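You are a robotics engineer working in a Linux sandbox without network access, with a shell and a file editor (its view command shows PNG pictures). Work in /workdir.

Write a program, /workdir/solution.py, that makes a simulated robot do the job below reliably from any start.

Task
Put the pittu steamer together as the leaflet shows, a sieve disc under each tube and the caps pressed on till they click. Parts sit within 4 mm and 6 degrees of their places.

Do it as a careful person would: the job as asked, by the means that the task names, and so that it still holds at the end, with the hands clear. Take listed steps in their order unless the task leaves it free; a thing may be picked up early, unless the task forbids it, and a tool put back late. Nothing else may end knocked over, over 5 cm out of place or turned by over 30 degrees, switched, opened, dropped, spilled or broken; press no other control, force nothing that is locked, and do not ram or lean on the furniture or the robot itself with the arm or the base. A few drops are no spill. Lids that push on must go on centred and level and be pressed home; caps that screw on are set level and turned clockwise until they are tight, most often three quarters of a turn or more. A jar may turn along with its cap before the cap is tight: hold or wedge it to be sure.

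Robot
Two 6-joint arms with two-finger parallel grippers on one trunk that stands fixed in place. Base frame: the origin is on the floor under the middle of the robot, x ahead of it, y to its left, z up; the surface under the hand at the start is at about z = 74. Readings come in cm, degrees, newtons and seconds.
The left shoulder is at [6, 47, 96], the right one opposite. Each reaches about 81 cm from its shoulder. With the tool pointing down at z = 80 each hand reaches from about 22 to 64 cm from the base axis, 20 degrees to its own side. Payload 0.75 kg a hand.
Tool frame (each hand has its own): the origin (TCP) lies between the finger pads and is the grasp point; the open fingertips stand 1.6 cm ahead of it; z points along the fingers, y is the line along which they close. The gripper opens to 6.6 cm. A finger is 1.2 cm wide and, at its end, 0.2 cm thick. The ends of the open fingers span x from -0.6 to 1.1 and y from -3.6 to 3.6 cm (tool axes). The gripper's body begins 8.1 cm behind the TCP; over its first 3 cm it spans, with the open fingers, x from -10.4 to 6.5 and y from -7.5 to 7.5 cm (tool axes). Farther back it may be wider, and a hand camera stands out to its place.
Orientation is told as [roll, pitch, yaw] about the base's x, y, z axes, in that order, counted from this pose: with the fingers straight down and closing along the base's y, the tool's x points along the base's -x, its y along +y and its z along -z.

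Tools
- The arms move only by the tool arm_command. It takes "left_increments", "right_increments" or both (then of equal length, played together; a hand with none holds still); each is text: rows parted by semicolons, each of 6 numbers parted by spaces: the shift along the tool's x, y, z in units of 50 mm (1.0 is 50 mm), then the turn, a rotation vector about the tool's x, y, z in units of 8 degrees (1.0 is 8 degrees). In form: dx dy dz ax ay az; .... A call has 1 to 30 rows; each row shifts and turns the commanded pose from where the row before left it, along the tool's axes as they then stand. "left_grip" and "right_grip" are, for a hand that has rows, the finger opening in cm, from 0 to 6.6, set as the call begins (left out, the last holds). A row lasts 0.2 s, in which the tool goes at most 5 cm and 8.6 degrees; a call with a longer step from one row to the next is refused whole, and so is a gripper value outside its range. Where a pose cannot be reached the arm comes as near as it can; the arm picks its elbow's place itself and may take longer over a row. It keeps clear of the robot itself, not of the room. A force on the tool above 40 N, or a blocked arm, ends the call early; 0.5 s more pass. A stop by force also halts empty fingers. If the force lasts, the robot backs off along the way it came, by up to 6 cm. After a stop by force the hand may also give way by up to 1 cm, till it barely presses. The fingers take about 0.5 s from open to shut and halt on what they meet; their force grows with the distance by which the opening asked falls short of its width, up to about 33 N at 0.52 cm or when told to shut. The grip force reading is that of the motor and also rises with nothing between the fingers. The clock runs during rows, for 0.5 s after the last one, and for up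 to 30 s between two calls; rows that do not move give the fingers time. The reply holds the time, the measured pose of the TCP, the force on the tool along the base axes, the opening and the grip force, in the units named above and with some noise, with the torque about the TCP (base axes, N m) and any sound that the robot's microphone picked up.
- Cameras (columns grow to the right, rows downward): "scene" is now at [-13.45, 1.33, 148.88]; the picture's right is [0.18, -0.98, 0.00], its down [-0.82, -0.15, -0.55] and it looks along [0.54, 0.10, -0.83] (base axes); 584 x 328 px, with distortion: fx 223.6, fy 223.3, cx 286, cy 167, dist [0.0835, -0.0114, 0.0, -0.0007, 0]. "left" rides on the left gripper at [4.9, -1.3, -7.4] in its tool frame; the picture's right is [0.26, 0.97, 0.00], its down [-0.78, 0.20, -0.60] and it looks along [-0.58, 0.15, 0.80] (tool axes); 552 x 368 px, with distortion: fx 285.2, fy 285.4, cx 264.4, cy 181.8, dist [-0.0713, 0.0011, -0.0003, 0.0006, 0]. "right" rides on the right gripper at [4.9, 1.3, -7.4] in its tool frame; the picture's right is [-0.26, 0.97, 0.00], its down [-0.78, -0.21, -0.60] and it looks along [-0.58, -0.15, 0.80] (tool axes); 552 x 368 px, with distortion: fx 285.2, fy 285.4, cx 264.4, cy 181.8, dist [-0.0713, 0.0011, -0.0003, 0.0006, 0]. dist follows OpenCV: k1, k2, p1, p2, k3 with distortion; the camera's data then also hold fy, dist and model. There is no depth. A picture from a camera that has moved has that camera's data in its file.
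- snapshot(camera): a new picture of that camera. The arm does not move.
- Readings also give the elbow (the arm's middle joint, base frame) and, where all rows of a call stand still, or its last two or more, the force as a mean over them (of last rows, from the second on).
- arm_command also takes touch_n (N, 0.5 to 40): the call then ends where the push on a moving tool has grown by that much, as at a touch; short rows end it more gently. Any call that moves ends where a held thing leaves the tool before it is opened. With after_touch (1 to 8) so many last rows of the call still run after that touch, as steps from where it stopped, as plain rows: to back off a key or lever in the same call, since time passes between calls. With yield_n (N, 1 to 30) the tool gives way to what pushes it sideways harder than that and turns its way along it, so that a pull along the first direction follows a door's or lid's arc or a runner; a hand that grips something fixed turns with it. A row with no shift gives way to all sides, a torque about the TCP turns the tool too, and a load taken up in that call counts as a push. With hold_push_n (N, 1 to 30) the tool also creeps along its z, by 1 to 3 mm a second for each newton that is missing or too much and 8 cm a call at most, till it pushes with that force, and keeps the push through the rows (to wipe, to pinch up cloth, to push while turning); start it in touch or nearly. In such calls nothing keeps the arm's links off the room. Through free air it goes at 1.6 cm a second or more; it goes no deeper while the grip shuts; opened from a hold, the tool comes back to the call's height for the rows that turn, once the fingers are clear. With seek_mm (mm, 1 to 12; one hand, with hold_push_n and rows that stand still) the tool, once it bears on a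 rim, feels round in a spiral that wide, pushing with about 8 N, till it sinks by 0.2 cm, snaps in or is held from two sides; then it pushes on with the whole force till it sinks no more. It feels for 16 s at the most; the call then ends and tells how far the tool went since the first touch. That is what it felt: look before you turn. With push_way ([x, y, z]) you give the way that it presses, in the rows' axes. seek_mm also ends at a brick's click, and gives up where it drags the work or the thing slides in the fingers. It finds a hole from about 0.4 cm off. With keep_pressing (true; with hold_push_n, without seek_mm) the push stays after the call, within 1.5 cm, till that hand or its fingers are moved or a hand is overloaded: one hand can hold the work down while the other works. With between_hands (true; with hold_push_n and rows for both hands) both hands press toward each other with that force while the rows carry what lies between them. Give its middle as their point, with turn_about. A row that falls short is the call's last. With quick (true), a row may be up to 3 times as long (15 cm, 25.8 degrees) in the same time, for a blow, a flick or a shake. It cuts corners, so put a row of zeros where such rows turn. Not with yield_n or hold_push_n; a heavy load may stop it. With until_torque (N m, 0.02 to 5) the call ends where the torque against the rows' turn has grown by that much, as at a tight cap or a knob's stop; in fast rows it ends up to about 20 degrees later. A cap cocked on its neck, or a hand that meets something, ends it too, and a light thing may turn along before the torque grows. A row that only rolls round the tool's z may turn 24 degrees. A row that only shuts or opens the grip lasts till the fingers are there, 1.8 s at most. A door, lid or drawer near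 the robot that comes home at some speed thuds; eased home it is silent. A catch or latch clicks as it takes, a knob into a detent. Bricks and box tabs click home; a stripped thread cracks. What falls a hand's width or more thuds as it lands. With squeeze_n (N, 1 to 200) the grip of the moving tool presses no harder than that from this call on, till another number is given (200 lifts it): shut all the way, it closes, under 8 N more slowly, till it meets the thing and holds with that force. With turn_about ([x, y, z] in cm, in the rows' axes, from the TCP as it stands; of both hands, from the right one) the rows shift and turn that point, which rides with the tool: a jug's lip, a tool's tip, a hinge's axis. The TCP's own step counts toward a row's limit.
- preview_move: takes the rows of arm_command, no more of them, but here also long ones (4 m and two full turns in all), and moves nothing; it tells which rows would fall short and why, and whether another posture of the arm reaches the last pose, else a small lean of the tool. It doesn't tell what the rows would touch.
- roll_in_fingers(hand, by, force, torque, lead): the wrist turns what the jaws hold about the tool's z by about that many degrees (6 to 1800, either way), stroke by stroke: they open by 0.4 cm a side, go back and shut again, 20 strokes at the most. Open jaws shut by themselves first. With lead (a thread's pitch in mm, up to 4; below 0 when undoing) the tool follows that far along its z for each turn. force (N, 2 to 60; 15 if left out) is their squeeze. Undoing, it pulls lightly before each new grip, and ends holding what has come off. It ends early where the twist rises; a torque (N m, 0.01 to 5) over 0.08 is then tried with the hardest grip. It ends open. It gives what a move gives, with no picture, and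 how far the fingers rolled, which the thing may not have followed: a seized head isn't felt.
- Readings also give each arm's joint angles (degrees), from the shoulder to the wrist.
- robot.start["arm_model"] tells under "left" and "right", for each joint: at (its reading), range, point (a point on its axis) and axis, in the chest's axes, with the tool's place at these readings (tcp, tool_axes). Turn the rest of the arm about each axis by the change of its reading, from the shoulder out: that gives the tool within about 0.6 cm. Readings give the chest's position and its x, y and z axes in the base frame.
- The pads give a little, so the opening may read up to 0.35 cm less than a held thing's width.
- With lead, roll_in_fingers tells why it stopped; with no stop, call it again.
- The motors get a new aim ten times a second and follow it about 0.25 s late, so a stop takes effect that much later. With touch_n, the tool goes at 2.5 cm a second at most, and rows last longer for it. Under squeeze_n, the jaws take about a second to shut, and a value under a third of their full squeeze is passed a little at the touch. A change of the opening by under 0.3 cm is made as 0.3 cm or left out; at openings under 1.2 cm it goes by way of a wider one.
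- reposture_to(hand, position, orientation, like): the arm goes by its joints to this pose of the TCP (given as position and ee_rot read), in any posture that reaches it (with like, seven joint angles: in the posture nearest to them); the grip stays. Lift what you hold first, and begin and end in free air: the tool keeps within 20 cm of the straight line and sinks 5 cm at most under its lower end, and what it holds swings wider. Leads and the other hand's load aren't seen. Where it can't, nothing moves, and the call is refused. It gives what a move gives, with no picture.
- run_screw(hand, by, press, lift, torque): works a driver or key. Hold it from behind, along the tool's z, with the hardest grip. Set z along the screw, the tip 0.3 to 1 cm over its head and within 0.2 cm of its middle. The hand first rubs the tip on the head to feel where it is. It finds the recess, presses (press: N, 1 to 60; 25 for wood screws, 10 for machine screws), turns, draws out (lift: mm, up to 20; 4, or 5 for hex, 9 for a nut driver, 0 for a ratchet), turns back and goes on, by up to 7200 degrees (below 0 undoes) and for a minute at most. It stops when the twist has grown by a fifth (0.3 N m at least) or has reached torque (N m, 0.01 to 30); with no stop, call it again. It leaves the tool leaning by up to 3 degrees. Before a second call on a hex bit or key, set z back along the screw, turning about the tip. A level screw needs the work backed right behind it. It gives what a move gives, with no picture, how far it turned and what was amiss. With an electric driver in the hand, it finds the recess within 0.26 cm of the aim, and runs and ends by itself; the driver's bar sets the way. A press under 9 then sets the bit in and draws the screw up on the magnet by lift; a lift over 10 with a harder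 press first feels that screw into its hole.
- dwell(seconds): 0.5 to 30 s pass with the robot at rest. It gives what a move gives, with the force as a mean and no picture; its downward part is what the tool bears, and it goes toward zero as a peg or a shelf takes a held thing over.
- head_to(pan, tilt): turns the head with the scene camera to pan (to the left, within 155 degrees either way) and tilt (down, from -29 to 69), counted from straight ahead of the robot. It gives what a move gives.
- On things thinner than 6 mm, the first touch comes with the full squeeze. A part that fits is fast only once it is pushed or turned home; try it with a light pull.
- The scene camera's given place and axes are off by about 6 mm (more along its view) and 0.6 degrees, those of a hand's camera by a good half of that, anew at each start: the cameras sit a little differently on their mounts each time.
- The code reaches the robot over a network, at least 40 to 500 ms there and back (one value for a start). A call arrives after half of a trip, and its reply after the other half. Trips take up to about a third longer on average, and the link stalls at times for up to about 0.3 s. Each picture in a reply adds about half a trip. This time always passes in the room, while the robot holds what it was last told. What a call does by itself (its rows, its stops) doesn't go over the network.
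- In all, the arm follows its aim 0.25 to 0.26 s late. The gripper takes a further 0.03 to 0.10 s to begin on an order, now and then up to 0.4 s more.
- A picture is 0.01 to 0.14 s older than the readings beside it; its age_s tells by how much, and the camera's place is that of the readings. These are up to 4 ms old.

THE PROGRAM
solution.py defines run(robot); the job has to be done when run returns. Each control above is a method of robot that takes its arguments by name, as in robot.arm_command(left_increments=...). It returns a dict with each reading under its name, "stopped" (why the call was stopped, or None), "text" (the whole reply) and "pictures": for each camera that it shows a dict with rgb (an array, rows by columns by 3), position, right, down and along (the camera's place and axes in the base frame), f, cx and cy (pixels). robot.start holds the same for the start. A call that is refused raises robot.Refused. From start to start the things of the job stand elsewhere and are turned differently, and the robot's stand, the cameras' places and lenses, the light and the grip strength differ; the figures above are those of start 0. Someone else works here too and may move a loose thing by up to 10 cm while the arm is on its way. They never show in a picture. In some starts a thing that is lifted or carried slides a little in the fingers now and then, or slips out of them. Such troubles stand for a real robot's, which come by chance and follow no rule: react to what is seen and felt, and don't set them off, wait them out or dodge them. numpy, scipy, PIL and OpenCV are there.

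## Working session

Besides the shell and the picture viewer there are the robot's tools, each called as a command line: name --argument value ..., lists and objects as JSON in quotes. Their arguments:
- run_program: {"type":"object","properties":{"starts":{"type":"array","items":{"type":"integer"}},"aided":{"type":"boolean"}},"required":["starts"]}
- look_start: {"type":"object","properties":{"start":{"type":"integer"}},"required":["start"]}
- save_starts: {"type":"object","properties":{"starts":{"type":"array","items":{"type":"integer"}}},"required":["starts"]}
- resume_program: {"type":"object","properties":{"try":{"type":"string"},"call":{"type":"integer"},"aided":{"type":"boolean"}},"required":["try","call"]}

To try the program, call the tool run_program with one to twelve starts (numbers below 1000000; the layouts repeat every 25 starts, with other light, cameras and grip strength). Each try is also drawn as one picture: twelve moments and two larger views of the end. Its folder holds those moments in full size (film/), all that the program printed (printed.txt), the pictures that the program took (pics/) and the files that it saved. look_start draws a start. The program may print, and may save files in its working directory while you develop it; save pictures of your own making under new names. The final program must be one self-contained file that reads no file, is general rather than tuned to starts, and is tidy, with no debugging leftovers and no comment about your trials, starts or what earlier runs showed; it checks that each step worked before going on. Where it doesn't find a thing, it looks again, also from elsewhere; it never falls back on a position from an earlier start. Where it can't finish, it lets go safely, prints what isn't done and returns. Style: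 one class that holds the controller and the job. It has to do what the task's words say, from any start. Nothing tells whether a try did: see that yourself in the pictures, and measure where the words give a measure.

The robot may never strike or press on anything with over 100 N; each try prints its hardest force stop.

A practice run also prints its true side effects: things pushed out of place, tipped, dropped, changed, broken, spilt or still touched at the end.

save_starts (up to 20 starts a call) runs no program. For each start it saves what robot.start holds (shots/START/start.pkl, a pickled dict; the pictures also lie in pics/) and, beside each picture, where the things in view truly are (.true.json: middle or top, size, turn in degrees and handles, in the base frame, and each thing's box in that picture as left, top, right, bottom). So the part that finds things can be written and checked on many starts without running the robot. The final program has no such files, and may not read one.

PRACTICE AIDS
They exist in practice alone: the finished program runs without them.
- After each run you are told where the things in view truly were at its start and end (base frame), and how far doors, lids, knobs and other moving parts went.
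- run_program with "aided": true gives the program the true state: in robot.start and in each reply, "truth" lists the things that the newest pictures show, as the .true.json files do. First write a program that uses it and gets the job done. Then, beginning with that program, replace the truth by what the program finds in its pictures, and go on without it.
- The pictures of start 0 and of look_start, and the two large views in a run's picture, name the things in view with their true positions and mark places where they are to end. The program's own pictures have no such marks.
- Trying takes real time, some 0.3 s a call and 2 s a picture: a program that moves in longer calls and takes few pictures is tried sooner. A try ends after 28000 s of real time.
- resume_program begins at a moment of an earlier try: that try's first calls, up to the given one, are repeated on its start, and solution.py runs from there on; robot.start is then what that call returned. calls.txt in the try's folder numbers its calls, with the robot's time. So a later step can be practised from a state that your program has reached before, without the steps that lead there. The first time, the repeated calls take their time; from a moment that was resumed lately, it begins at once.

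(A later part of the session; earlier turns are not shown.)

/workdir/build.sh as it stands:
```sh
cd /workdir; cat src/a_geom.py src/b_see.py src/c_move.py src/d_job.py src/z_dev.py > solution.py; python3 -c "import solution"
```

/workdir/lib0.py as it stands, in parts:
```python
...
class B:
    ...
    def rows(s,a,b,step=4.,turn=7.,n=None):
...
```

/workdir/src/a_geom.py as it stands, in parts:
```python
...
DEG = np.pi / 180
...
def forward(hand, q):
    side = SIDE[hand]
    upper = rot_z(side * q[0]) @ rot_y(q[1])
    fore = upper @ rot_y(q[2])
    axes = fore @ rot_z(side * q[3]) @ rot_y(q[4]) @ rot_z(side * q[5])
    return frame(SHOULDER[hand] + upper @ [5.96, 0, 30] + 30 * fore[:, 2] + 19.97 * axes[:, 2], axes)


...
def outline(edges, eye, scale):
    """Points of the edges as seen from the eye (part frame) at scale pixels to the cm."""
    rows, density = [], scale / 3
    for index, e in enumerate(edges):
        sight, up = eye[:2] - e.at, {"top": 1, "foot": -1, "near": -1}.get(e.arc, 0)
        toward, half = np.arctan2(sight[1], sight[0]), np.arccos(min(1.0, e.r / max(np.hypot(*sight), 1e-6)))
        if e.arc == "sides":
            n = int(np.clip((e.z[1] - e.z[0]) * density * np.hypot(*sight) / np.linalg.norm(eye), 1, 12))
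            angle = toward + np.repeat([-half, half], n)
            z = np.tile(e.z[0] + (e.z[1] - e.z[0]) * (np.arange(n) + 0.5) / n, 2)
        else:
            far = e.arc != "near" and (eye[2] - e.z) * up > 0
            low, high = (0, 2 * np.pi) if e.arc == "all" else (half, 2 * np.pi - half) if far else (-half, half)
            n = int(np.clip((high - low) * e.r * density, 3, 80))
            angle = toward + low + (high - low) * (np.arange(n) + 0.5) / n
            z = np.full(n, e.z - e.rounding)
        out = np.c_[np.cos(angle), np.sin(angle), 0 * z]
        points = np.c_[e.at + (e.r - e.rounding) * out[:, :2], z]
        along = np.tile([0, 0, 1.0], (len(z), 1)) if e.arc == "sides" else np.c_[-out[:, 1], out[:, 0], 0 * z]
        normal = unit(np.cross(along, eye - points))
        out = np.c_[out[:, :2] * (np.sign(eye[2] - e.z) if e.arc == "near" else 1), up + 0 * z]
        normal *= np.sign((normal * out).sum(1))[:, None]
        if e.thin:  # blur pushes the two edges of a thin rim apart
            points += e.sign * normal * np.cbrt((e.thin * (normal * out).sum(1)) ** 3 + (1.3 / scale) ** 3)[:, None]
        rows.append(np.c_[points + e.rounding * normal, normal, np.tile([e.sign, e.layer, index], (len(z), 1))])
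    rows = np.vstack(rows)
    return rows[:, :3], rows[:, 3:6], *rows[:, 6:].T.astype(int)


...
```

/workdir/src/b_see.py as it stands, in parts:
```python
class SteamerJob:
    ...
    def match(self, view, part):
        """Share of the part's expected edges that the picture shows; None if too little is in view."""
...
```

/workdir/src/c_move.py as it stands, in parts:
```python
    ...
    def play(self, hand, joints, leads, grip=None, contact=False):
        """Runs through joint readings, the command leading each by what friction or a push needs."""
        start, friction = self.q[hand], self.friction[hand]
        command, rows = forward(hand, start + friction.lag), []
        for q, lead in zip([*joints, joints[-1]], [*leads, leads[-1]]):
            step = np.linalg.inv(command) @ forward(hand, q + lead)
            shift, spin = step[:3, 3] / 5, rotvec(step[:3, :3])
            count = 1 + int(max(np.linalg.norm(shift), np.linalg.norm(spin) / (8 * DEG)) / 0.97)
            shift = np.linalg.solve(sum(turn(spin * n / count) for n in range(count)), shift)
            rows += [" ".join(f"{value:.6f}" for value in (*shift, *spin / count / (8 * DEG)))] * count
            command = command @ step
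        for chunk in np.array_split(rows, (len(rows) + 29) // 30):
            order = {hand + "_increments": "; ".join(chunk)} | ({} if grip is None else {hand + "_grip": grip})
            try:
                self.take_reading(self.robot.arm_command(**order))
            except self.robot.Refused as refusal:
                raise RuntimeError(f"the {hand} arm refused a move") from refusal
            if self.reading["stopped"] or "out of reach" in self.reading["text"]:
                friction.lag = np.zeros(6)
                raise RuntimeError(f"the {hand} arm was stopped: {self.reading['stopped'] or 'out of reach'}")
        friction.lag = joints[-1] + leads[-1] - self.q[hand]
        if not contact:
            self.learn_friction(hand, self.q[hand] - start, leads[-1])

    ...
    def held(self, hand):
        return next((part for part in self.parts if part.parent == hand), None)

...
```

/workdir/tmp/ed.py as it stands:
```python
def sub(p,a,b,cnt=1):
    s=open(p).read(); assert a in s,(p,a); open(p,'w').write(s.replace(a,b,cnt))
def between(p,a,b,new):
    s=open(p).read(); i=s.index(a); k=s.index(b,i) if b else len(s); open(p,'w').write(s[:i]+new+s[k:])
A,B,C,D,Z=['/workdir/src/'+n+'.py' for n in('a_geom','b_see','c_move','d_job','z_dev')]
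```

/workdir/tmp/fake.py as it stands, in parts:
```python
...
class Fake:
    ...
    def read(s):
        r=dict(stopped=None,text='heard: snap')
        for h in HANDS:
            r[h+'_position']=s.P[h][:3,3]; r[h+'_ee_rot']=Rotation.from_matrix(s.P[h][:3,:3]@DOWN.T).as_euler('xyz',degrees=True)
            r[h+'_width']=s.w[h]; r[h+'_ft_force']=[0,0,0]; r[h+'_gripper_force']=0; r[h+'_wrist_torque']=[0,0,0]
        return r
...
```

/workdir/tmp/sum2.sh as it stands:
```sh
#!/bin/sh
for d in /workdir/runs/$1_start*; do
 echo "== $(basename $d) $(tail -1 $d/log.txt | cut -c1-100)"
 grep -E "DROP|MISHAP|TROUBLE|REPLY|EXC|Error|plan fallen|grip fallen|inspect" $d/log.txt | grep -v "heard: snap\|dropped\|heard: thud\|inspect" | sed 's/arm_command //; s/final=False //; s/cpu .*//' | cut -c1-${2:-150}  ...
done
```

View /workdir/tmp/v.png

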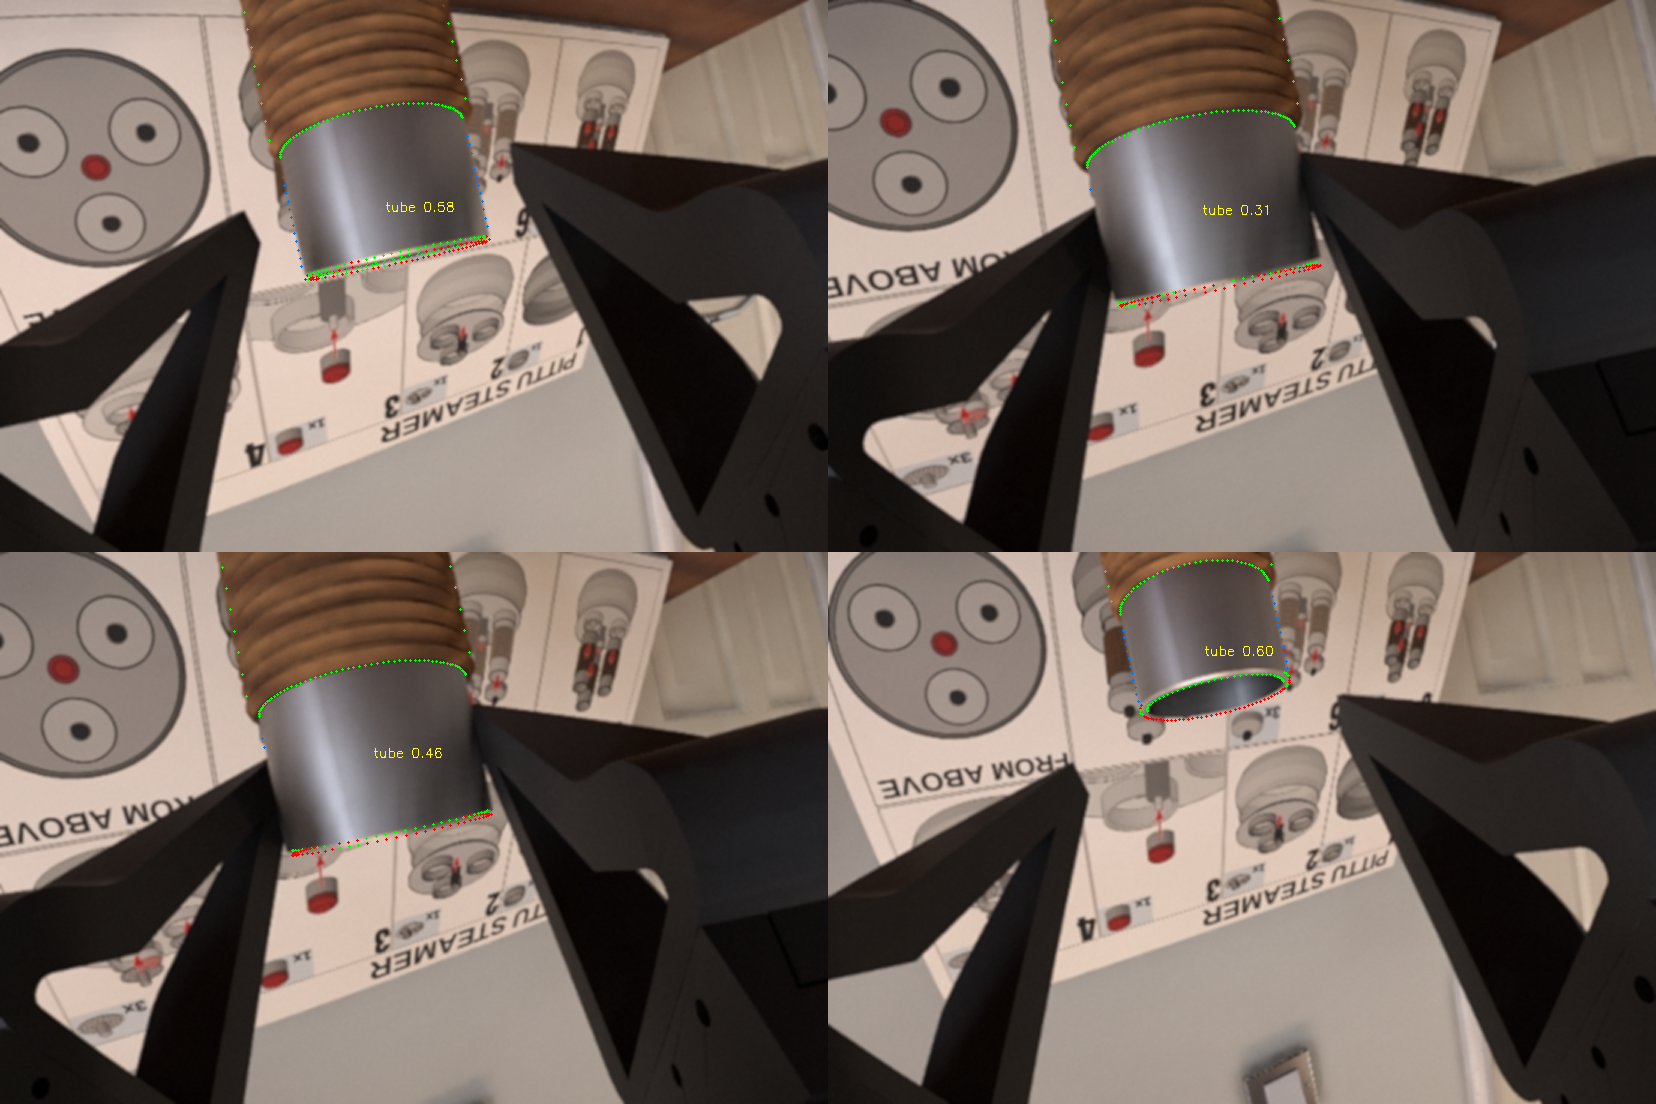

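```bash
cd /workdir && cat > tmp/e37.py <<'EOF'
from ed import *
sub(A,'''        rows.append(np.c_[points + e.rounding * normal, normal, np.tile([e.sign, e.layer, index], (len(z), 1))])
''','''        sign = 0 if e.thin and eye[2] - e.z < 0.2 * np.hypot(*sight) else e.sign  # a rim seen edge-on is no bright line
        rows.append(np.c_[points + e.rounding * normal, normal, np.tile([sign, e.layer, index], (len(z), 1))])
''')
sub(C,'''        command, rows = forward(hand, start + friction.lag), []
''','''        command, rows = forward(hand, start + friction.lag), []
        pace = 0.4 if self.held(hand) else 0.97  # of the longest row; parts are carried gently
''')
sub(C,"np.linalg.norm(spin) / (8 * DEG)) / 0.97)","np.linalg.norm(spin) / (8 * DEG)) / pace)")
EOF
PYTHONPATH=tmp python3 tmp/e37.py && sh build.sh && cd tmp && python3 rp.py 025_start113 243 247 248 250 255 264 265 267 | grep fit; cat > wk.py <<'EOF'
import pickle,glob,re,sys,collections,numpy as np
# weak first-fit scores of held parts
H=collections.defaultdict(list)
for d in sorted(sum((glob.glob('/workdir/runs/%s_start*'%n) for n in sys.argv[1:]),[])):
    L=open(d+'/log.txt').read().split('\n'); first={}
    for l in L:
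        m=re.match(r' *(\d+) fit (.*)',l)
        if m: first.setdefault(m[1],re.findall(r'((?:fallen )?\w+) ([\d.]+)/([\d.]+)',m[2]))
        m=re.match(r' *(\d+)   true .*?((?:fallen )?[a-z]+)\*',l)
        if m and m[1] in first:
            c=[(float(s),float(sh)) for k,s,sh in first[m[1]] if k==m[2]]
            if c: H[m[2]].append((max(c)[0],d[-12:],m[1]))
for k,v in H.items(): v.sort(); print(k,len(v),np.percentile([x[0] for x in v],[1,5,50]),v[:7])
EOF
python3 wk.py 018 019 020 024 025
```

```text
   fit tube 0.74/0.9
   fit tube 0.66/0.6
   fit tube 0.67/0.5
   fit tube 0.64/0.5
   fit tube 0.60/0.6
   fit tube 0.66/0.5
   fit tube 0.65/0.5
   fit tube 0.64/0.5
lid 184 [0.3398 0.61   0.735 ] [(0.23, '/020_start77', '50'), (0.29, '/019_start66', '50'), (0.35, '/024_start44', '72'), (0.48, '025_start119', '50'), (0.54, '/019_start60', '57'), (0.55, '025_start119', '54'), (0.57, '/018_start33', '47')]
valve 197 [0.818 0.9   1.   ] [(0.76, '/018_start38', '178'), (0.77, '/018_start38', '105'), (0.82, '/018_start38', '182'), (0.83, '/018_start38', '109'), (0.84, '/018_start38', '192'), (0.86, '/024_start36', '104'), (0.87, '/020_start85', '85')]
disc 598 [0.69   0.7885 0.97  ] [(0.53, '/018_start46', '260'), (0.62, '/018_start38', '231'), (0.64, '/020_start75', '104'), (0.65, '/018_start45', '99'), (0.66, '/024_start28', '130'), (0.69, '/019_start73', '400'), (0.69, '025_start122', '104')]
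tube 568 [0.4868 0.6335 0.84  ] [(0.17, '/020_start81', '268'), (0.41, '025_start113', '247'), (0.42, '025_start113', '248'), (0.43, '025_start113', '265'), (0.44, '025_start113', '264'), (0.46, '025_start113', '250'), (0.5, '/018_start38', '393')]
cap 490 [0.6889 0.84   0.945 ] [(0.65, '/020_start92', '619'), (0.67, '/019_start67', '407'), (0.68, '/020_start75', '644'), (0.68, '/020_start75', '682'), (0.68, '/020_start92', '615'), (0.69, '/018_start51', '231'), (0.69, '025_start117', '365')]
fallen cap 18 [0.4221 0.5105 0.77  ] [(0.4, '/020_start75', '446'), (0.53, '/020_start81', '359'), (0.54, '/020_start81', '495'), (0.66, '/020_start75', '558'), (0.67, '/020_start75', '450'), (0.69, '025_start122', '541'), (0.74, '/020_start75', '410')]
fallen tube 2 [0.5008 0.504  0.54  ] [(0.5, '/020_start80', '335'), (0.58, '/020_start80', '330')]
```

run_program --starts '[123,122,113,124,125,126,127,128,129,130,131,134]' --aided true

```text
start 123: the program ran to its end; ended at 1092 s after 481 calls; force stops 0; side effects: none; picture: runs/026_start123/film.png
truly, at the start (base frame, cm): steamer pot middle [49.0, 14.5, 78.4], turned 90.0 degrees; steamer lid middle [57.0, 36.1, 77.0], turned -73.0 degrees; valve weight middle [28.2, 21.6, 75.2], turned -156.0 degrees; sieve disc middle [52.0, -10.9, 75.2], turned -170.0 degrees; pittu tube middle [64.8, 9.1, 80.2], turned -75.0 degrees; sieve disc middle [59.0, 0.8, 75.2], turned 81.0 degrees; pittu tube middle [56.0, -23.4, 80.2], turned 97.0 degrees; sieve disc middle [50.7, -3.8, 75.2], turned -6.0 degrees; pittu tube middle [30.7, -7.8, 80.2], turned 152.0 degrees; tube cap middle [68.5, -16.2, 75.7], turned 0.0 degrees; tube cap middle [41.2, -7.4, 75.7], turned -106.0 degrees; tube cap middle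 [64.8, -6.5, 75.7], turned -87.0 degrees; brass cockerel middle [41.0, -27.9, 77.4], turned -90.0 degrees; ribbed stem middle [39.0, -35.0, 76.1], turned 90.0 degrees; bulbous stem middle [39.0, -42.0, 76.8], turned 90.0 degrees; five-armed crown middle [54.1, -36.5, 75.1], turned -90.0 degrees
truly, at the end (base frame, cm): steamer pot middle [49.0, 14.5, 78.4], turned 90.0 degrees; steamer lid middle [49.0, 14.5, 85.0], turned -81.0 degrees; valve weight middle [49.0, 14.4, 88.0], turned -145.0 degrees; pittu tube middle [54.1, 15.3, 89.6], turned -75.0 degrees; pittu tube middle [45.8, 18.4, 89.6], turned 159.0 degrees; pittu tube middle [47.2, 9.7, 89.6], turned 176.0 degrees; tube cap middle [47.2, 9.7, 96.4], turned 23.0 degrees; tube cap middle [54.1, 15.3, 96.4], turned -82.0 degrees; tube cap middle [45.8, 18.4, 96.4], turned -59.0 degrees; bulbous stem middle [39.0, -42.0, 76.8], turned 90.0 degrees; ribbed stem middle [39.0, -35.0, 76.1], turned 90.0 degrees; lamp foot middle [49.0, -56.0, 83.1], turned 90.0 degrees; brass cockerel middle [41.0, -27.9, 77.4], turned -90.0 degrees; oil cup middle [39.0, -70.0, 75.1], turned 90.0 degrees; five-armed crown middle [54.1, -36.5, 75.1], turned -90.0 degrees; oil cup middle [49.4, -70.0, 75.1], turned 90.0 degrees
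The steamer is put together.
cpu 115

start 122: the program ran to its end; ended at 981 s after 498 calls; force stops 0; side effects: none; picture: runs/026_start122/film.png
truly, at the start (base frame, cm): steamer pot middle [48.8, 15.4, 78.4], turned 89.0 degrees; steamer lid middle [49.6, 36.2, 77.0], turned -87.0 degrees; valve weight middle [35.7, 23.8, 75.2], turned 51.0 degrees; sieve disc middle [29.8, 3.7, 75.2], turned -86.0 degrees; pittu tube middle [64.7, 16.4, 80.2], turned 127.0 degrees; sieve disc middle [42.2, -1.9, 75.2], turned -85.0 degrees; pittu tube middle [61.0, -5.2, 80.2], turned 129.0 degrees; sieve disc middle [36.0, -20.2, 75.2], turned 179.0 degrees; pittu tube middle [59.2, -22.7, 80.2], turned -31.0 degrees; tube cap middle [40.8, -12.4, 75.7], turned -59.0 degrees; tube cap middle [65.0, 3.4, 75.7], turned 7.0 degrees; tube cap middle [49.9, -19.4, 75.7], turned -18.0 degrees; brass cockerel middle [41.0, -27.9, 77.4], turned -90.0 degrees; ribbed stem middle [39.0, -35.0, 76.1], turned 90.0 degrees
truly, at the end (base frame, cm): steamer pot middle [50.5, 24.9, 78.4], turned 87.0 degrees; steamer lid middle [50.5, 25.0, 85.0], turned -81.0 degrees; valve weight middle [50.5, 24.9, 88.0], turned 49.0 degrees; pittu tube middle [55.6, 25.7, 89.6], turned 131.0 degrees; pittu tube middle [47.3, 28.9, 89.6], turned 148.0 degrees; pittu tube middle [48.6, 20.2, 89.6], turned 38.0 degrees; tube cap middle [48.6, 20.2, 96.4], turned -18.0 degrees; tube cap middle [55.6, 25.7, 96.4], turned 65.0 degrees; tube cap middle [47.3, 28.9, 96.4], turned 37.0 degrees; bulbous stem middle [39.0, -42.0, 76.8], turned 90.0 degrees; ribbed stem middle [39.0, -35.0, 76.1], turned 90.0 degrees; lamp foot middle [49.0, -56.0, 83.1], turned 90.0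 degrees; brass cockerel middle [41.0, -27.9, 77.4], turned -90.0 degrees; oil cup middle [39.0, -70.0, 75.1], turned 90.0 degrees; five-armed crown middle [54.1, -36.5, 75.1], turned -90.0 degrees; oil cup middle [49.4, -70.0, 75.1], turned 90.0 degrees
The steamer is put together.
cpu 96

start 113: the program ran to its end; ended at 754 s after 388 calls; force stops 0; side effects: none; picture: runs/026_start113/film.png
truly, at the start (base frame, cm): steamer pot middle [46.0, -4.4, 78.4], turned 87.0 degrees; steamer lid middle [62.4, 17.2, 77.0], turned 94.0 degrees; valve weight middle [27.8, 9.4, 75.2], turned -22.0 degrees; sieve disc middle [32.1, -14.6, 75.2], turned 90.0 degrees; pittu tube middle [66.7, -32.5, 80.2], turned -31.0 degrees; sieve disc middle [57.0, -19.2, 75.2], turned -58.0 degrees; pittu tube middle [67.6, -20.6, 80.2], turned -78.0 degrees; sieve disc middle [37.2, -20.9, 75.2], turned 180.0 degrees; pittu tube middle [69.7, -7.2, 80.2], turned -58.0 degrees; tube cap middle [46.6, -19.2, 75.7], turned -82.0 degrees; tube cap middle [56.8, -30.4, 75.7], turned 87.0 degrees; tube cap middle [43.4, -34.9, 75.7], turned -25.0 degrees; brass cockerel middle [41.0, -47.9, 77.4], turned -90.0 degrees; ribbed stem middle [39.0, -55.0, 76.1], turned 90.0 degrees; five-armed crown middle [54.1, -56.5, 75.1], turned -90.0 degrees; bulbous stem middle [39.0, -62.0, 76.8], turned 90.0 degrees
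truly, at the end (base frame, cm): steamer pot middle [46.0, -4.4, 78.4], turned 87.0 degrees; steamer lid middle [46.1, -4.4, 85.0], turned 54.0 degrees; sieve disc middle [41.9, -1.4, 84.4], turned 90.0 degrees; pittu tube middle [50.8, -2.3, 89.6], turned 1.0 degrees; pittu tube middle [42.0, -1.3, 89.6], turned -50.0 degrees; sieve disc middle [45.5, -9.5, 84.4], turned -146.0 degrees; pittu tube middle [45.6, -9.5, 89.6], turned -72.0 degrees; tube cap middle [45.6, -9.5, 96.4], turned -108.0 degrees; tube cap middle [50.8, -2.3, 96.4], turned 127.0 degrees; tube cap middle [42.0, -1.3, 96.4], turned 9.0 degrees; brass cockerel middle [41.0, -47.9, 77.4], turned -90.0 degrees; ribbed stem middle [39.0, -55.0, 76.1], turned 90.0 degrees; bulbous stem middle [39.0, -62.0, 76.8], turned 90.0 degrees; five-armed crown middle [54.1, -56.5, 75.1], turned -90.0 degrees
truly, parts that move: light switch rocker turns from -7 (shut) to 7 (open) degrees: 7 at the start, 7 to 7 on the way, 7 at the end
The steamer is put together.
cpu 91

start 124: the program ran to its end; ended at 1029 s after 497 calls; force stops 0; side effects: none; picture: runs/026_start124/film.png
truly, at the start (base frame, cm): steamer pot middle [44.0, 9.5, 78.4], turned 90.0 degrees; steamer lid middle [43.9, 33.8, 77.0], turned -8.0 degrees; valve weight middle [26.9, 8.6, 75.2], turned 103.0 degrees; sieve disc middle [53.1, -16.4, 75.2], turned 34.0 degrees; pittu tube middle [57.8, 11.4, 80.2], turned 83.0 degrees; sieve disc middle [30.9, -11.5, 75.2], turned 115.0 degrees; pittu tube middle [64.6, -10.7, 80.2], turned -40.0 degrees; sieve disc middle [52.8, -27.3, 75.2], turned -65.0 degrees; pittu tube middle [62.5, -23.1, 80.2], turned 127.0 degrees; tube cap middle [52.8, -7.7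, 75.7], turned -75.0 degrees; tube cap middle [29.8, -22.3, 75.7], turned 96.0 degrees; tube cap middle [43.6, -20.9, 75.7], turned 58.0 degrees; brass cockerel middle [36.0, -32.9, 77.4], turned -90.0 degrees; ribbed stem middle [34.0, -40.0, 76.1], turned 90.0 degrees
truly, at the end (base frame, cm): steamer pot middle [44.0, 9.5, 78.4], turned 90.0 degrees; steamer lid middle [44.0, 9.4, 85.0], turned -63.0 degrees; valve weight middle [44.0, 9.3, 88.0], turned 119.0 degrees; pittu tube middle [43.7, 4.2, 89.6], turned 69.0 degrees; pittu tube middle [39.7, 12.2, 89.6], turned 5.0 degrees; pittu tube middle [48.5, 11.7, 89.6], turned -177.0 degrees; tube cap middle [39.7, 12.2, 96.4], turned -30.0 degrees; tube cap middle [43.7, 4.2, 96.4], turned 126.0 degrees; tube cap middle [48.5, 11.7, 96.4], turned 101.0 degrees; bulbous stem middle [34.0, -47.0, 76.8], turned 90.0 degrees; ribbed stem middle [34.0, -40.0, 76.1], turned 90.0 degrees; brass cockerel middle [36.0, -32.9, 77.4], turned -90.0 degrees; lamp foot middle [44.0, -61.0, 83.1], turned 90.0 degrees; five-armed crown middle [49.1, -41.5, 75.1], turned -90.0 degrees; oil cup middle [34.0, -75.0, 75.1], turned 90.0 degrees
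The steamer is put together.
cpu 117

start 125: the program ran to its end; ended at 1067 s after 476 calls; force stops 0; side effects: none; picture: runs/026_start125/film.png
truly, at the start (base frame, cm): steamer pot middle [42.7, 12.3, 78.4], turned 88.0 degrees; steamer lid middle [54.1, 33.3, 77.0], turned 175.0 degrees; valve weight middle [39.6, 30.1, 75.2], turned 85.0 degrees; sieve disc middle [28.7, -4.8, 75.2], turned 174.0 degrees; pittu tube middle [60.1, 12.6, 80.2], turned -156.0 degrees; sieve disc middle [58.0, -25.6, 75.2], turned -60.0 degrees; pittu tube middle [57.6, -3.3, 80.2], turned 174.0 degrees; sieve disc middle [29.3, -26.9, 75.2], turned -120.0 degrees; pittu tube middle [56.0, -15.5, 80.2], turned 51.0 degrees; tube cap middle [46.5, -4.8, 75.7], turned 79.0 degrees; tube cap middle [38.2, -7.0, 75.7], turned 86.0 degrees; tube cap middle [39.9, -16.0, 75.7], turned 33.0 degrees; brass cockerel middle [36.0, -32.9, 77.4], turned -90.0 degrees; ribbed stem middle [34.0, -40.0, 76.1], turned 90.0 degrees
truly, at the end (base frame, cm): steamer pot middle [42.7, 12.4, 78.4], turned 88.0 degrees; steamer lid middle [42.6, 12.4, 85.0], turned 147.0 degrees; valve weight middle [42.6, 12.4, 88.0], turned 68.0 degrees; pittu tube middle [40.2, 16.9, 89.6], turned -165.0 degrees; pittu tube middle [39.8, 8.1, 89.6], turned -149.0 degrees; pittu tube middle [47.6, 12.2, 89.6], turned 106.0 degrees; tube cap middle [40.3, 16.9, 96.4], turned 110.0 degrees; tube cap middle [47.6, 12.2, 96.4], turned 106.0 degrees; tube cap middle [39.8, 8.1, 96.4], turned 68.0 degrees; bulbous stem middle [34.0, -47.0, 76.8], turned 90.0 degrees; ribbed stem middle [34.0, -40.0, 76.1], turned 90.0 degrees; brass cockerel middle [36.0, -32.9, 77.4], turned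 -90.0 degrees; lamp foot middle [44.0, -61.0, 83.1], turned 90.0 degrees; five-armed crown middle [49.1, -41.5, 75.1], turned -90.0 degrees; oil cup middle [34.0, -75.0, 75.1], turned 90.0 degrees
The steamer is put together.
cpu 97

start 126: the program ran to its end; ended at 937 s after 465 calls; force stops 0; side effects: none; picture: runs/026_start126/film.png
truly, at the start (base frame, cm): steamer pot middle [49.0, 14.5, 78.4], turned 90.0 degrees; steamer lid middle [59.5, 35.8, 77.0], turned 103.0 degrees; valve weight middle [34.6, 23.3, 75.2], turned 106.0 degrees; sieve disc middle [28.6, 12.3, 75.2], turned 98.0 degrees; pittu tube middle [64.7, 0.9, 80.2], turned -162.0 degrees; sieve disc middle [58.7, -7.1, 75.2], turned 113.0 degrees; pittu tube middle [58.2, -21.4, 80.2], turned -4.0 degrees; sieve disc middle [48.5, -2.3, 75.2], turned -38.0 degrees; pittu tube middle [67.2, -15.9, 80.2], turned -63.0 degrees; tube cap middle [64.0, 10.1, 75.7], turned -28.0 degrees; tube cap middle [38.3, -2.2, 75.7], turned 57.0 degrees; tube cap middle [37.8, -19.4, 75.7], turned -93.0 degrees; brass cockerel middle [41.0, -27.9, 77.4], turned -90.0 degrees; ribbed stem middle [39.0, -35.0, 76.1], turned 90.0 degrees; bulbous stem middle [39.0, -42.0, 76.8], turned 90.0 degrees; five-armed crown middle [54.1, -36.5, 75.1], turned -90.0 degrees
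truly, at the end (base frame, cm): steamer pot middle [51.0, 25.9, 78.4], turned 87.0 degrees; steamer lid middle [51.1, 26.0, 85.0], turned 63.0 degrees; valve weight middle [51.1, 26.0, 88.0], turned 121.0 degrees; pittu tube middle [46.5, 28.3, 89.6], turned -128.0 degrees; pittu tube middle [55.3, 28.8, 89.6], turned 71.0 degrees; pittu tube middle [51.3, 20.9, 89.6], turned -1.0 degrees; tube cap middle [55.3, 28.8, 96.4], turned 6.0 degrees; tube cap middle [51.3, 20.9, 96.4], turned 88.0 degrees; tube cap middle [46.5, 28.3, 96.4], turned -51.0 degrees; bulbous stem middle [39.0, -42.0, 76.8], turned 90.0 degrees; ribbed stem middle [39.0, -35.0, 76.1], turned 90.0 degrees; lamp foot middle [49.0, -56.0, 83.1], turned 90.0 degrees; brass cockerel middle [41.0, -27.9, 77.4], turned -90.0 degrees; oil cup middle [39.0, -70.0, 75.1], turned 90.0 degrees; five-armed crown middle [54.1, -36.5, 75.1], turned -90.0 degrees; oil cup middle [49.4, -70.0, 75.1], turned 90.0 degrees
The steamer is put together.
cpu 130

start 127: the program ran to its end; ended at 992 s after 492 calls; force stops 0; side effects: none; picture: runs/026_start127/film.png
truly, at the start (base frame, cm): steamer pot middle [44.2, 10.2, 78.4], turned 88.0 degrees; steamer lid middle [51.9, 34.6, 77.0], turned 59.0 degrees; valve weight middle [27.1, 5.7, 75.2], turned 176.0 degrees; sieve disc middle [39.6, -5.5, 75.2], turned 81.0 degrees; pittu tube middle [60.2, -3.7, 80.2], turned 39.0 degrees; sieve disc middle [34.9, -14.5, 75.2], turned -125.0 degrees; pittu tube middle [61.1, -16.8, 80.2], turned 59.0 degrees; sieve disc middle [30.9, -21.7, 75.2], turned 90.0 degrees; pittu tube middle [71.9, -24.9, 80.2], turned 54.0 degrees; tube cap middle [50.4, -11.1, 75.7], turned -87.0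 degrees; tube cap middle [24.4, -6.2, 75.7], turned -80.0 degrees; tube cap middle [43.7, -21.6, 75.7], turned 171.0 degrees; brass cockerel middle [36.0, -32.9, 77.4], turned -90.0 degrees; ribbed stem middle [34.0, -40.0, 76.1], turned 90.0 degrees; bulbous stem middle [34.0, -47.0, 76.8], turned 90.0 degrees; five-armed crown middle [49.1, -41.5, 75.1], turned -90.0 degrees
truly, at the end (base frame, cm): steamer pot middle [44.2, 10.2, 78.4], turned 88.0 degrees; steamer lid middle [44.2, 10.1, 85.0], turned 32.0 degrees; valve weight middle [44.2, 10.1, 88.0], turned -165.0 degrees; pittu tube middle [41.7, 5.7, 89.6], turned 82.0 degrees; pittu tube middle [49.3, 10.2, 89.6], turned 106.0 degrees; pittu tube middle [41.6, 14.4, 89.6], turned 124.0 degrees; tube cap middle [41.6, 14.4, 96.4], turned -46.0 degrees; tube cap middle [49.3, 10.2, 96.4], turned 17.0 degrees; tube cap middle [41.7, 5.7, 96.4], turned -150.0 degrees; bulbous stem middle [34.0, -47.0, 76.8], turned 90.0 degrees; ribbed stem middle [34.0, -40.0, 76.1], turned 90.0 degrees; brass cockerel middle [36.0, -32.9, 77.4], turned -90.0 degrees; lamp foot middle [44.0, -61.0, 83.1], turned 90.0 degrees; five-armed crown middle [49.1, -41.5, 75.1], turned -90.0 degrees; oil cup middle [34.0, -75.0, 75.1], turned 90.0 degrees
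The steamer is put together.
cpu 130

start 128: the program ran to its end; ended at 976 s after 494 calls; force stops 0; side effects: none; picture: runs/026_start128/film.png
truly, at the start (base frame, cm): steamer pot middle [46.1, 14.4, 78.4], turned 89.0 degrees; steamer lid middle [53.9, 36.6, 77.0], turned -94.0 degrees; valve weight middle [33.9, 33.4, 75.2], turned 50.0 degrees; sieve disc middle [27.7, 17.8, 75.2], turned -125.0 degrees; pittu tube middle [63.1, 18.7, 80.2], turned -92.0 degrees; sieve disc middle [53.0, -19.5, 75.2], turned 87.0 degrees; pittu tube middle [58.7, -11.5, 80.2], turned 108.0 degrees; sieve disc middle [30.9, -8.0, 75.2], turned -124.0 degrees; pittu tube middle [67.5, -23.5, 80.2], turned -13.0 degrees; tube cap middle [46.6, -3.3, 75.7], turned -43.0 degrees; tube cap middle [61.0, 5.6, 75.7], turned 19.0 degrees; tube cap middle [27.2, -20.1, 75.7], turned -28.0 degrees; brass cockerel middle [36.0, -27.9, 77.4], turned -90.0 degrees; ribbed stem middle [34.0, -35.0, 76.1], turned 90.0 degrees; bulbous stem middle [34.0, -42.0, 76.8], turned 90.0 degrees; five-armed crown middle [49.1, -36.5, 75.1], turned -90.0 degrees
truly, at the end (base frame, cm): steamer pot middle [45.0, 18.6, 78.4], turned 87.0 degrees; steamer lid middle [44.9, 18.7, 85.0], turned -77.0 degrees; valve weight middle [44.9, 18.8, 88.0], turned 40.0 degrees; pittu tube middle [50.0, 19.9, 89.6], turned -97.0 degrees; pittu tube middle [43.4, 13.8, 89.6], turned 162.0 degrees; pittu tube middle [41.4, 22.4, 89.6], turned 61.0 degrees; tube cap middle [43.4, 13.8, 96.4], turned -33.0 degrees; tube cap middle [50.0, 19.8, 96.4], turned 40.0 degrees; tube cap middle [41.4, 22.4, 96.4], turned 49.0 degrees; bulbous stem middle [34.0, -42.0, 76.8],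 turned 90.0 degrees; ribbed stem middle [34.0, -35.0, 76.1], turned 90.0 degrees; lamp foot middle [44.0, -56.0, 83.1], turned 90.0 degrees; brass cockerel middle [36.0, -27.9, 77.4], turned -90.0 degrees; five-armed crown middle [49.1, -36.5, 75.1], turned -90.0 degrees; oil cup middle [34.0, -70.0, 75.1], turned 90.0 degrees; oil cup middle [44.4, -70.0, 75.1], turned 90.0 degrees
The steamer is put together.
cpu 94

start 129: the program ran to its end; ended at 1011 s after 508 calls; force stops 0; side effects: none; picture: runs/026_start129/film.png
truly, at the start (base frame, cm): steamer pot middle [49.8, 4.9, 78.4], turned 92.0 degrees; steamer lid middle [58.2, 31.3, 77.0], turned 156.0 degrees; valve weight middle [33.3, 2.4, 75.2], turned -87.0 degrees; sieve disc middle [34.0, -5.9, 75.2], turned 71.0 degrees; pittu tube middle [65.8, -6.3, 80.2], turned 48.0 degrees; sieve disc middle [69.0, -20.1, 75.2], turned -65.0 degrees; pittu tube middle [56.1, -23.1, 80.2], turned 95.0 degrees; sieve disc middle [39.7, -29.3, 75.2], turned -32.0 degrees; pittu tube middle [72.5, -30.6, 80.2], turned -74.0 degrees; tube cap middle [32.9, -18.1, 75.7], turned -13.0 degrees; tube cap middle [51.6, -15.4, 75.7], turned 95.0 degrees; tube cap middle [51.3, -33.0, 75.7], turned -160.0 degrees; brass cockerel middle [41.0, -37.9, 77.4], turned -90.0 degrees; ribbed stem middle [39.0, -45.0, 76.1], turned 90.0 degrees
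truly, at the end (base frame, cm): steamer pot middle [49.9, 4.8, 78.4], turned 92.0 degrees; steamer lid middle [50.0, 4.7, 85.0], turned 161.0 degrees; valve weight middle [50.0, 4.7, 88.0], turned -72.0 degrees; pittu tube middle [46.6, 8.5, 89.6], turned 62.0 degrees; pittu tube middle [54.9, 5.6, 89.6], turned 145.0 degrees; pittu tube middle [48.4, -0.2, 89.6], turned -39.0 degrees; tube cap middle [54.9, 5.6, 96.4], turned 13.0 degrees; tube cap middle [48.4, -0.2, 96.4], turned 109.0 degrees; tube cap middle [46.6, 8.5, 96.4], turned -108.0 degrees; bulbous stem middle [39.0, -52.0, 76.8], turned 90.0 degrees; ribbed stem middle [39.0, -45.0, 76.1], turned 90.0 degrees; brass cockerel middle [41.0, -37.9, 77.4], turned -90.0 degrees; five-armed crown middle [54.1, -46.5, 75.1], turned -90.0 degrees; lamp foot middle [49.0, -66.0, 83.1], turned 90.0 degrees
The steamer is put together.
cpu 159

start 130: the program ran to its end; ended at 871 s after 435 calls; force stops 0; side effects: none; picture: runs/026_start130/film.png
truly, at the start (base frame, cm): steamer pot middle [43.7, 27.0, 78.4], turned 91.0 degrees; steamer lid middle [47.8, 48.4, 77.0], turned -170.0 degrees; valve weight middle [28.5, 37.1, 75.2], turned 54.0 degrees; sieve disc middle [58.4, 25.0, 75.2], turned -66.0 degrees; pittu tube middle [28.6, 11.8, 80.2], turned -63.0 degrees; sieve disc middle [36.1, -6.6, 75.2], turned 161.0 degrees; pittu tube middle [43.4, 10.4, 80.2], turned -53.0 degrees; sieve disc middle [54.4, 2.0, 75.2], turned 162.0 degrees; pittu tube middle [62.7, -15.5, 80.2], turned 116.0 degrees; tube cap middle [56.0, -5.9, 75.7], turned -93.0 degrees; tube cap middle [45.1, 0.7, 75.7], turned 94.0 degrees; tube cap middle [48.4, -9.8, 75.7], turned 88.0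 degrees; brass cockerel middle [36.0, -17.9, 77.4], turned -90.0 degrees; ribbed stem middle [34.0, -25.0, 76.1], turned 90.0 degrees; five-armed crown middle [49.1, -26.5, 75.1], turned -90.0 degrees; bulbous stem middle [34.0, -32.0, 76.8], turned 90.0 degrees
truly, at the end (base frame, cm): steamer pot middle [41.6, 23.1, 78.4], turned 90.0 degrees; steamer lid middle [41.6, 23.0, 85.0], turned 161.0 degrees; valve weight middle [41.5, 23.0, 88.0], turned 42.0 degrees; pittu tube middle [46.6, 23.9, 89.6], turned -40.0 degrees; pittu tube middle [39.8, 18.2, 89.6], turned -49.0 degrees; pittu tube middle [38.2, 26.9, 89.6], turned 177.0 degrees; tube cap middle [38.2, 26.9, 96.4], turned -61.0 degrees; tube cap middle [46.6, 23.9, 96.4], turned 115.0 degrees; tube cap middle [39.8, 18.2, 96.4], turned 115.0 degrees; lamp foot middle [44.0, -46.0, 83.1], turned 90.0 degrees; bulbous stem middle [34.0, -32.0, 76.8], turned 90.0 degrees; oil cup middle [34.0, -60.0, 75.1], turned 90.0 degrees; oil cup middle [44.4, -60.0, 75.1], turned 90.0 degrees; ribbed stem middle [34.0, -25.0, 76.1], turned 90.0 degrees; oil cup middle [39.2, -67.6, 75.1], turned 90.0 degrees; oil cup middle [54.8, -60.0, 75.1], turned 90.0 degrees
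The steamer is put together.
cpu 107

start 131: the program ran to its end; ended at 1027 s after 488 calls; force stops 0; side effects: none; picture: runs/026_start131/film.png
truly, at the start (base frame, cm): steamer pot middle [44.0, 9.5, 78.4], turned 90.0 degrees; steamer lid middle [47.4, 36.2, 77.0], turned 160.0 degrees; valve weight middle [31.6, 21.5, 75.2], turned -98.0 degrees; sieve disc middle [37.7, -4.7, 75.2], turned 110.0 degrees; pittu tube middle [60.6, 6.4, 80.2], turned 162.0 degrees; sieve disc middle [30.2, 13.4, 75.2], turned -91.0 degrees; pittu tube middle [47.7, -27.2, 80.2], turned -111.0 degrees; sieve disc middle [32.1, -23.8, 75.2], turned 72.0 degrees; pittu tube middle [25.6, -4.0, 80.2], turned 32.0 degrees; tube cap middle [42.0, -14.4, 75.7], turned -45.0 degrees; tube cap middle [61.1, -8.6, 75.7], turned -42.0 degrees; tube cap middle [52.0, -12.9, 75.7], turned -177.0 degrees; brass cockerel middle [36.0, -32.9, 77.4], turned -90.0 degrees; ribbed stem middle [34.0, -40.0, 76.1], turned 90.0 degrees; bulbous stem middle [34.0, -47.0, 76.8], turned 90.0 degrees; five-armed crown middle [49.1, -41.5, 75.1], turned -90.0 degrees
truly, at the end (base frame, cm): steamer pot middle [44.0, 9.5, 78.4], turned 90.0 degrees; steamer lid middle [44.0, 9.6, 85.0], turned 159.0 degrees; valve weight middle [44.0, 9.6, 88.0], turned -68.0 degrees; pittu tube middle [49.0, 10.5, 89.6], turned 159.0 degrees; pittu tube middle [40.7, 13.6, 89.6], turned -43.0 degrees; pittu tube middle [42.1, 4.9, 89.6], turned 52.0 degrees; tube cap middle [42.1, 4.9, 96.4], turned -42.0 degrees; tube cap middle [40.7, 13.6, 96.4], turned 2.0 degrees; tube cap middle [49.0, 10.5, 96.4], turned -137.0 degrees; bulbous stem middle [34.0, -47.0, 76.8], turned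 90.0 degrees; ribbed stem middle [34.0, -40.0, 76.1], turned 90.0 degrees; brass cockerel middle [36.0, -32.9, 77.4], turned -90.0 degrees; lamp foot middle [44.0, -61.0, 83.1], turned 90.0 degrees; five-armed crown middle [49.1, -41.5, 75.1], turned -90.0 degrees; oil cup middle [34.0, -75.0, 75.1], turned 90.0 degrees; oil cup middle [44.4, -75.0, 75.1], turned 90.0 degrees
The steamer is put together.
cpu 104

start 134: the program ran to its end; ended at 1049 s after 496 calls; force stops 0; side effects: none; picture: runs/026_start134/film.png
truly, at the start (base frame, cm): steamer pot middle [44.0, 4.5, 78.4], turned 90.0 degrees; steamer lid middle [53.1, 26.6, 77.0], turned 110.0 degrees; sieve disc middle [29.1, 1.7, 75.2], turned 174.0 degrees; pittu tube middle [60.4, -18.7, 80.2], turned -173.0 degrees; sieve disc middle [53.4, -11.1, 75.2], turned -21.0 degrees; pittu tube middle [40.5, -11.4, 80.2], turned -134.0 degrees; sieve disc middle [32.8, -30.1, 75.2], turned 49.0 degrees; pittu tube middle [65.4, 3.7, 80.2], turned -3.0 degrees; tube cap middle [32.2, -18.6, 75.7], turned -1.0 degrees; tube cap middle [50.4, -28.2, 75.7], turned 71.0 degrees; tube cap middle [41.5, -28.9, 75.7], turned -22.0 degrees; brass cockerel middle [36.0, -37.9, 77.4], turned -90.0 degrees; ribbed stem middle [34.0, -45.0, 76.1], turned 90.0 degrees; bulbous stem middle [34.0, -52.0, 76.8], turned 90.0 degrees; five-armed crown middle [49.1, -46.5, 75.1], turned -90.0 degrees
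truly, at the end (base frame, cm): steamer pot middle [38.6, 13.4, 78.4], turned 90.0 degrees; steamer lid middle [38.6, 13.5, 85.0], turned 55.0 degrees; valve weight middle [38.5, 13.5, 88.0], turned -3.0 degrees; pittu tube middle [43.2, 15.6, 89.6], turned -118.0 degrees; pittu tube middle [38.1, 8.4, 89.6], turned -106.0 degrees; pittu tube middle [34.5, 16.4, 89.6], turned -13.0 degrees; tube cap middle [38.1, 8.4, 96.4], turned 26.0 degrees; tube cap middle [34.5, 16.4, 96.4], turned 102.0 degrees; tube cap middle [43.2, 15.6, 96.4], turned 33.0 degrees; bulbous stem middle [34.0, -52.0, 76.8], turned 90.0 degrees; ribbed stem middle [34.0, -45.0, 76.1], turned 90.0 degrees; brass cockerel middle [36.0, -37.9, 77.4], turned -90.0 degrees; five-armed crown middle [49.1, -46.5, 75.1], turned -90.0 degrees; lamp foot middle [44.0, -66.0, 83.1], turned 90.0 degrees
The steamer is put together.
cpu 137
```

```bash
cd /workdir && ls && wc -l src/* && sh tmp/sum2.sh 026 130 8 | head -150
```

```text
build.sh
final.py
final_v1.py
kin.py
lib0.py
lib1.py
mont.py
pics
runs
shots
solution.py
src
src_v1
src_v2
src_v3
src_v4
src_v5
start0
tmp
vis0.py
vis1.py
  495 src/a_geom.py
  387 src/b_see.py
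  383 src/c_move.py
  409 src/d_job.py
   78 src/z_dev.py
 1752 total
== 026_start113 388 DONE
279 MISHAP the cap is not where it was
346   REPLY stopped in row 5 (right hand): the held thing left the tool; the commanded pose is now the measured one stopped in row
346 MISHAP the right arm was stopped: stopped in row 5 (right hand): the held thing left the tool; the commanded pose is now the m
== 026_start122 498 DONE
121   REPLY stopped in row 3 (left hand): the held thing left the tool; the commanded pose is now the measured one stopped in row 
121 MISHAP the left arm was stopped: stopped in row 3 (left hand): the held thing left the tool; the commanded pose is now the mea
== 026_start123 481 DONE
 43 MISHAP the lid is not where it was
== 026_start124 497 DONE
434 MISHAP the cap is not where it was
== 026_start125 476 DONE
== 026_start126 465 DONE
368   REPLY stopped in row 3 (left hand): the held thing left the tool; the commanded pose is now the measured one stopped in row 
368 MISHAP the left arm was stopped: stopped in row 3 (left hand): the held thing left the tool; the commanded pose is now the mea
== 026_start127 492 DONE
111 MISHAP the disc is not where it was
== 026_start128 494 DONE
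446 MISHAP the cap is not where it was
== 026_start129 508 DONE
308   REPLY stopped in row 4 (left hand): the held thing left the tool; the commanded pose is now the measured one stopped in row 
308 MISHAP the left arm was stopped: stopped in row 4 (left hand): the held thing left the tool; the commanded pose is now the mea
457 MISHAP the fingers missed the cap
== 026_start130 435 DONE
 46 MISHAP the lid has slipped
 47   REPLY stopped in row 4 (left hand): the held thing left the tool; the commanded pose is now the measured one stopped in row 
 48 TROUBLE the lid has slipped
== 026_start131 488 DONE
305 MISHAP the cap is not where it was
390   REPLY stopped in row 4 (left hand): the held thing left the tool; the commanded pose is now the measured one stopped in row 
390 MISHAP the left arm was stopped: stopped in row 4 (left hand): the held thing left the tool; the commanded pose is now the mea
== 026_start134 496 DONE
 93 MISHAP the disc is not where it was
```

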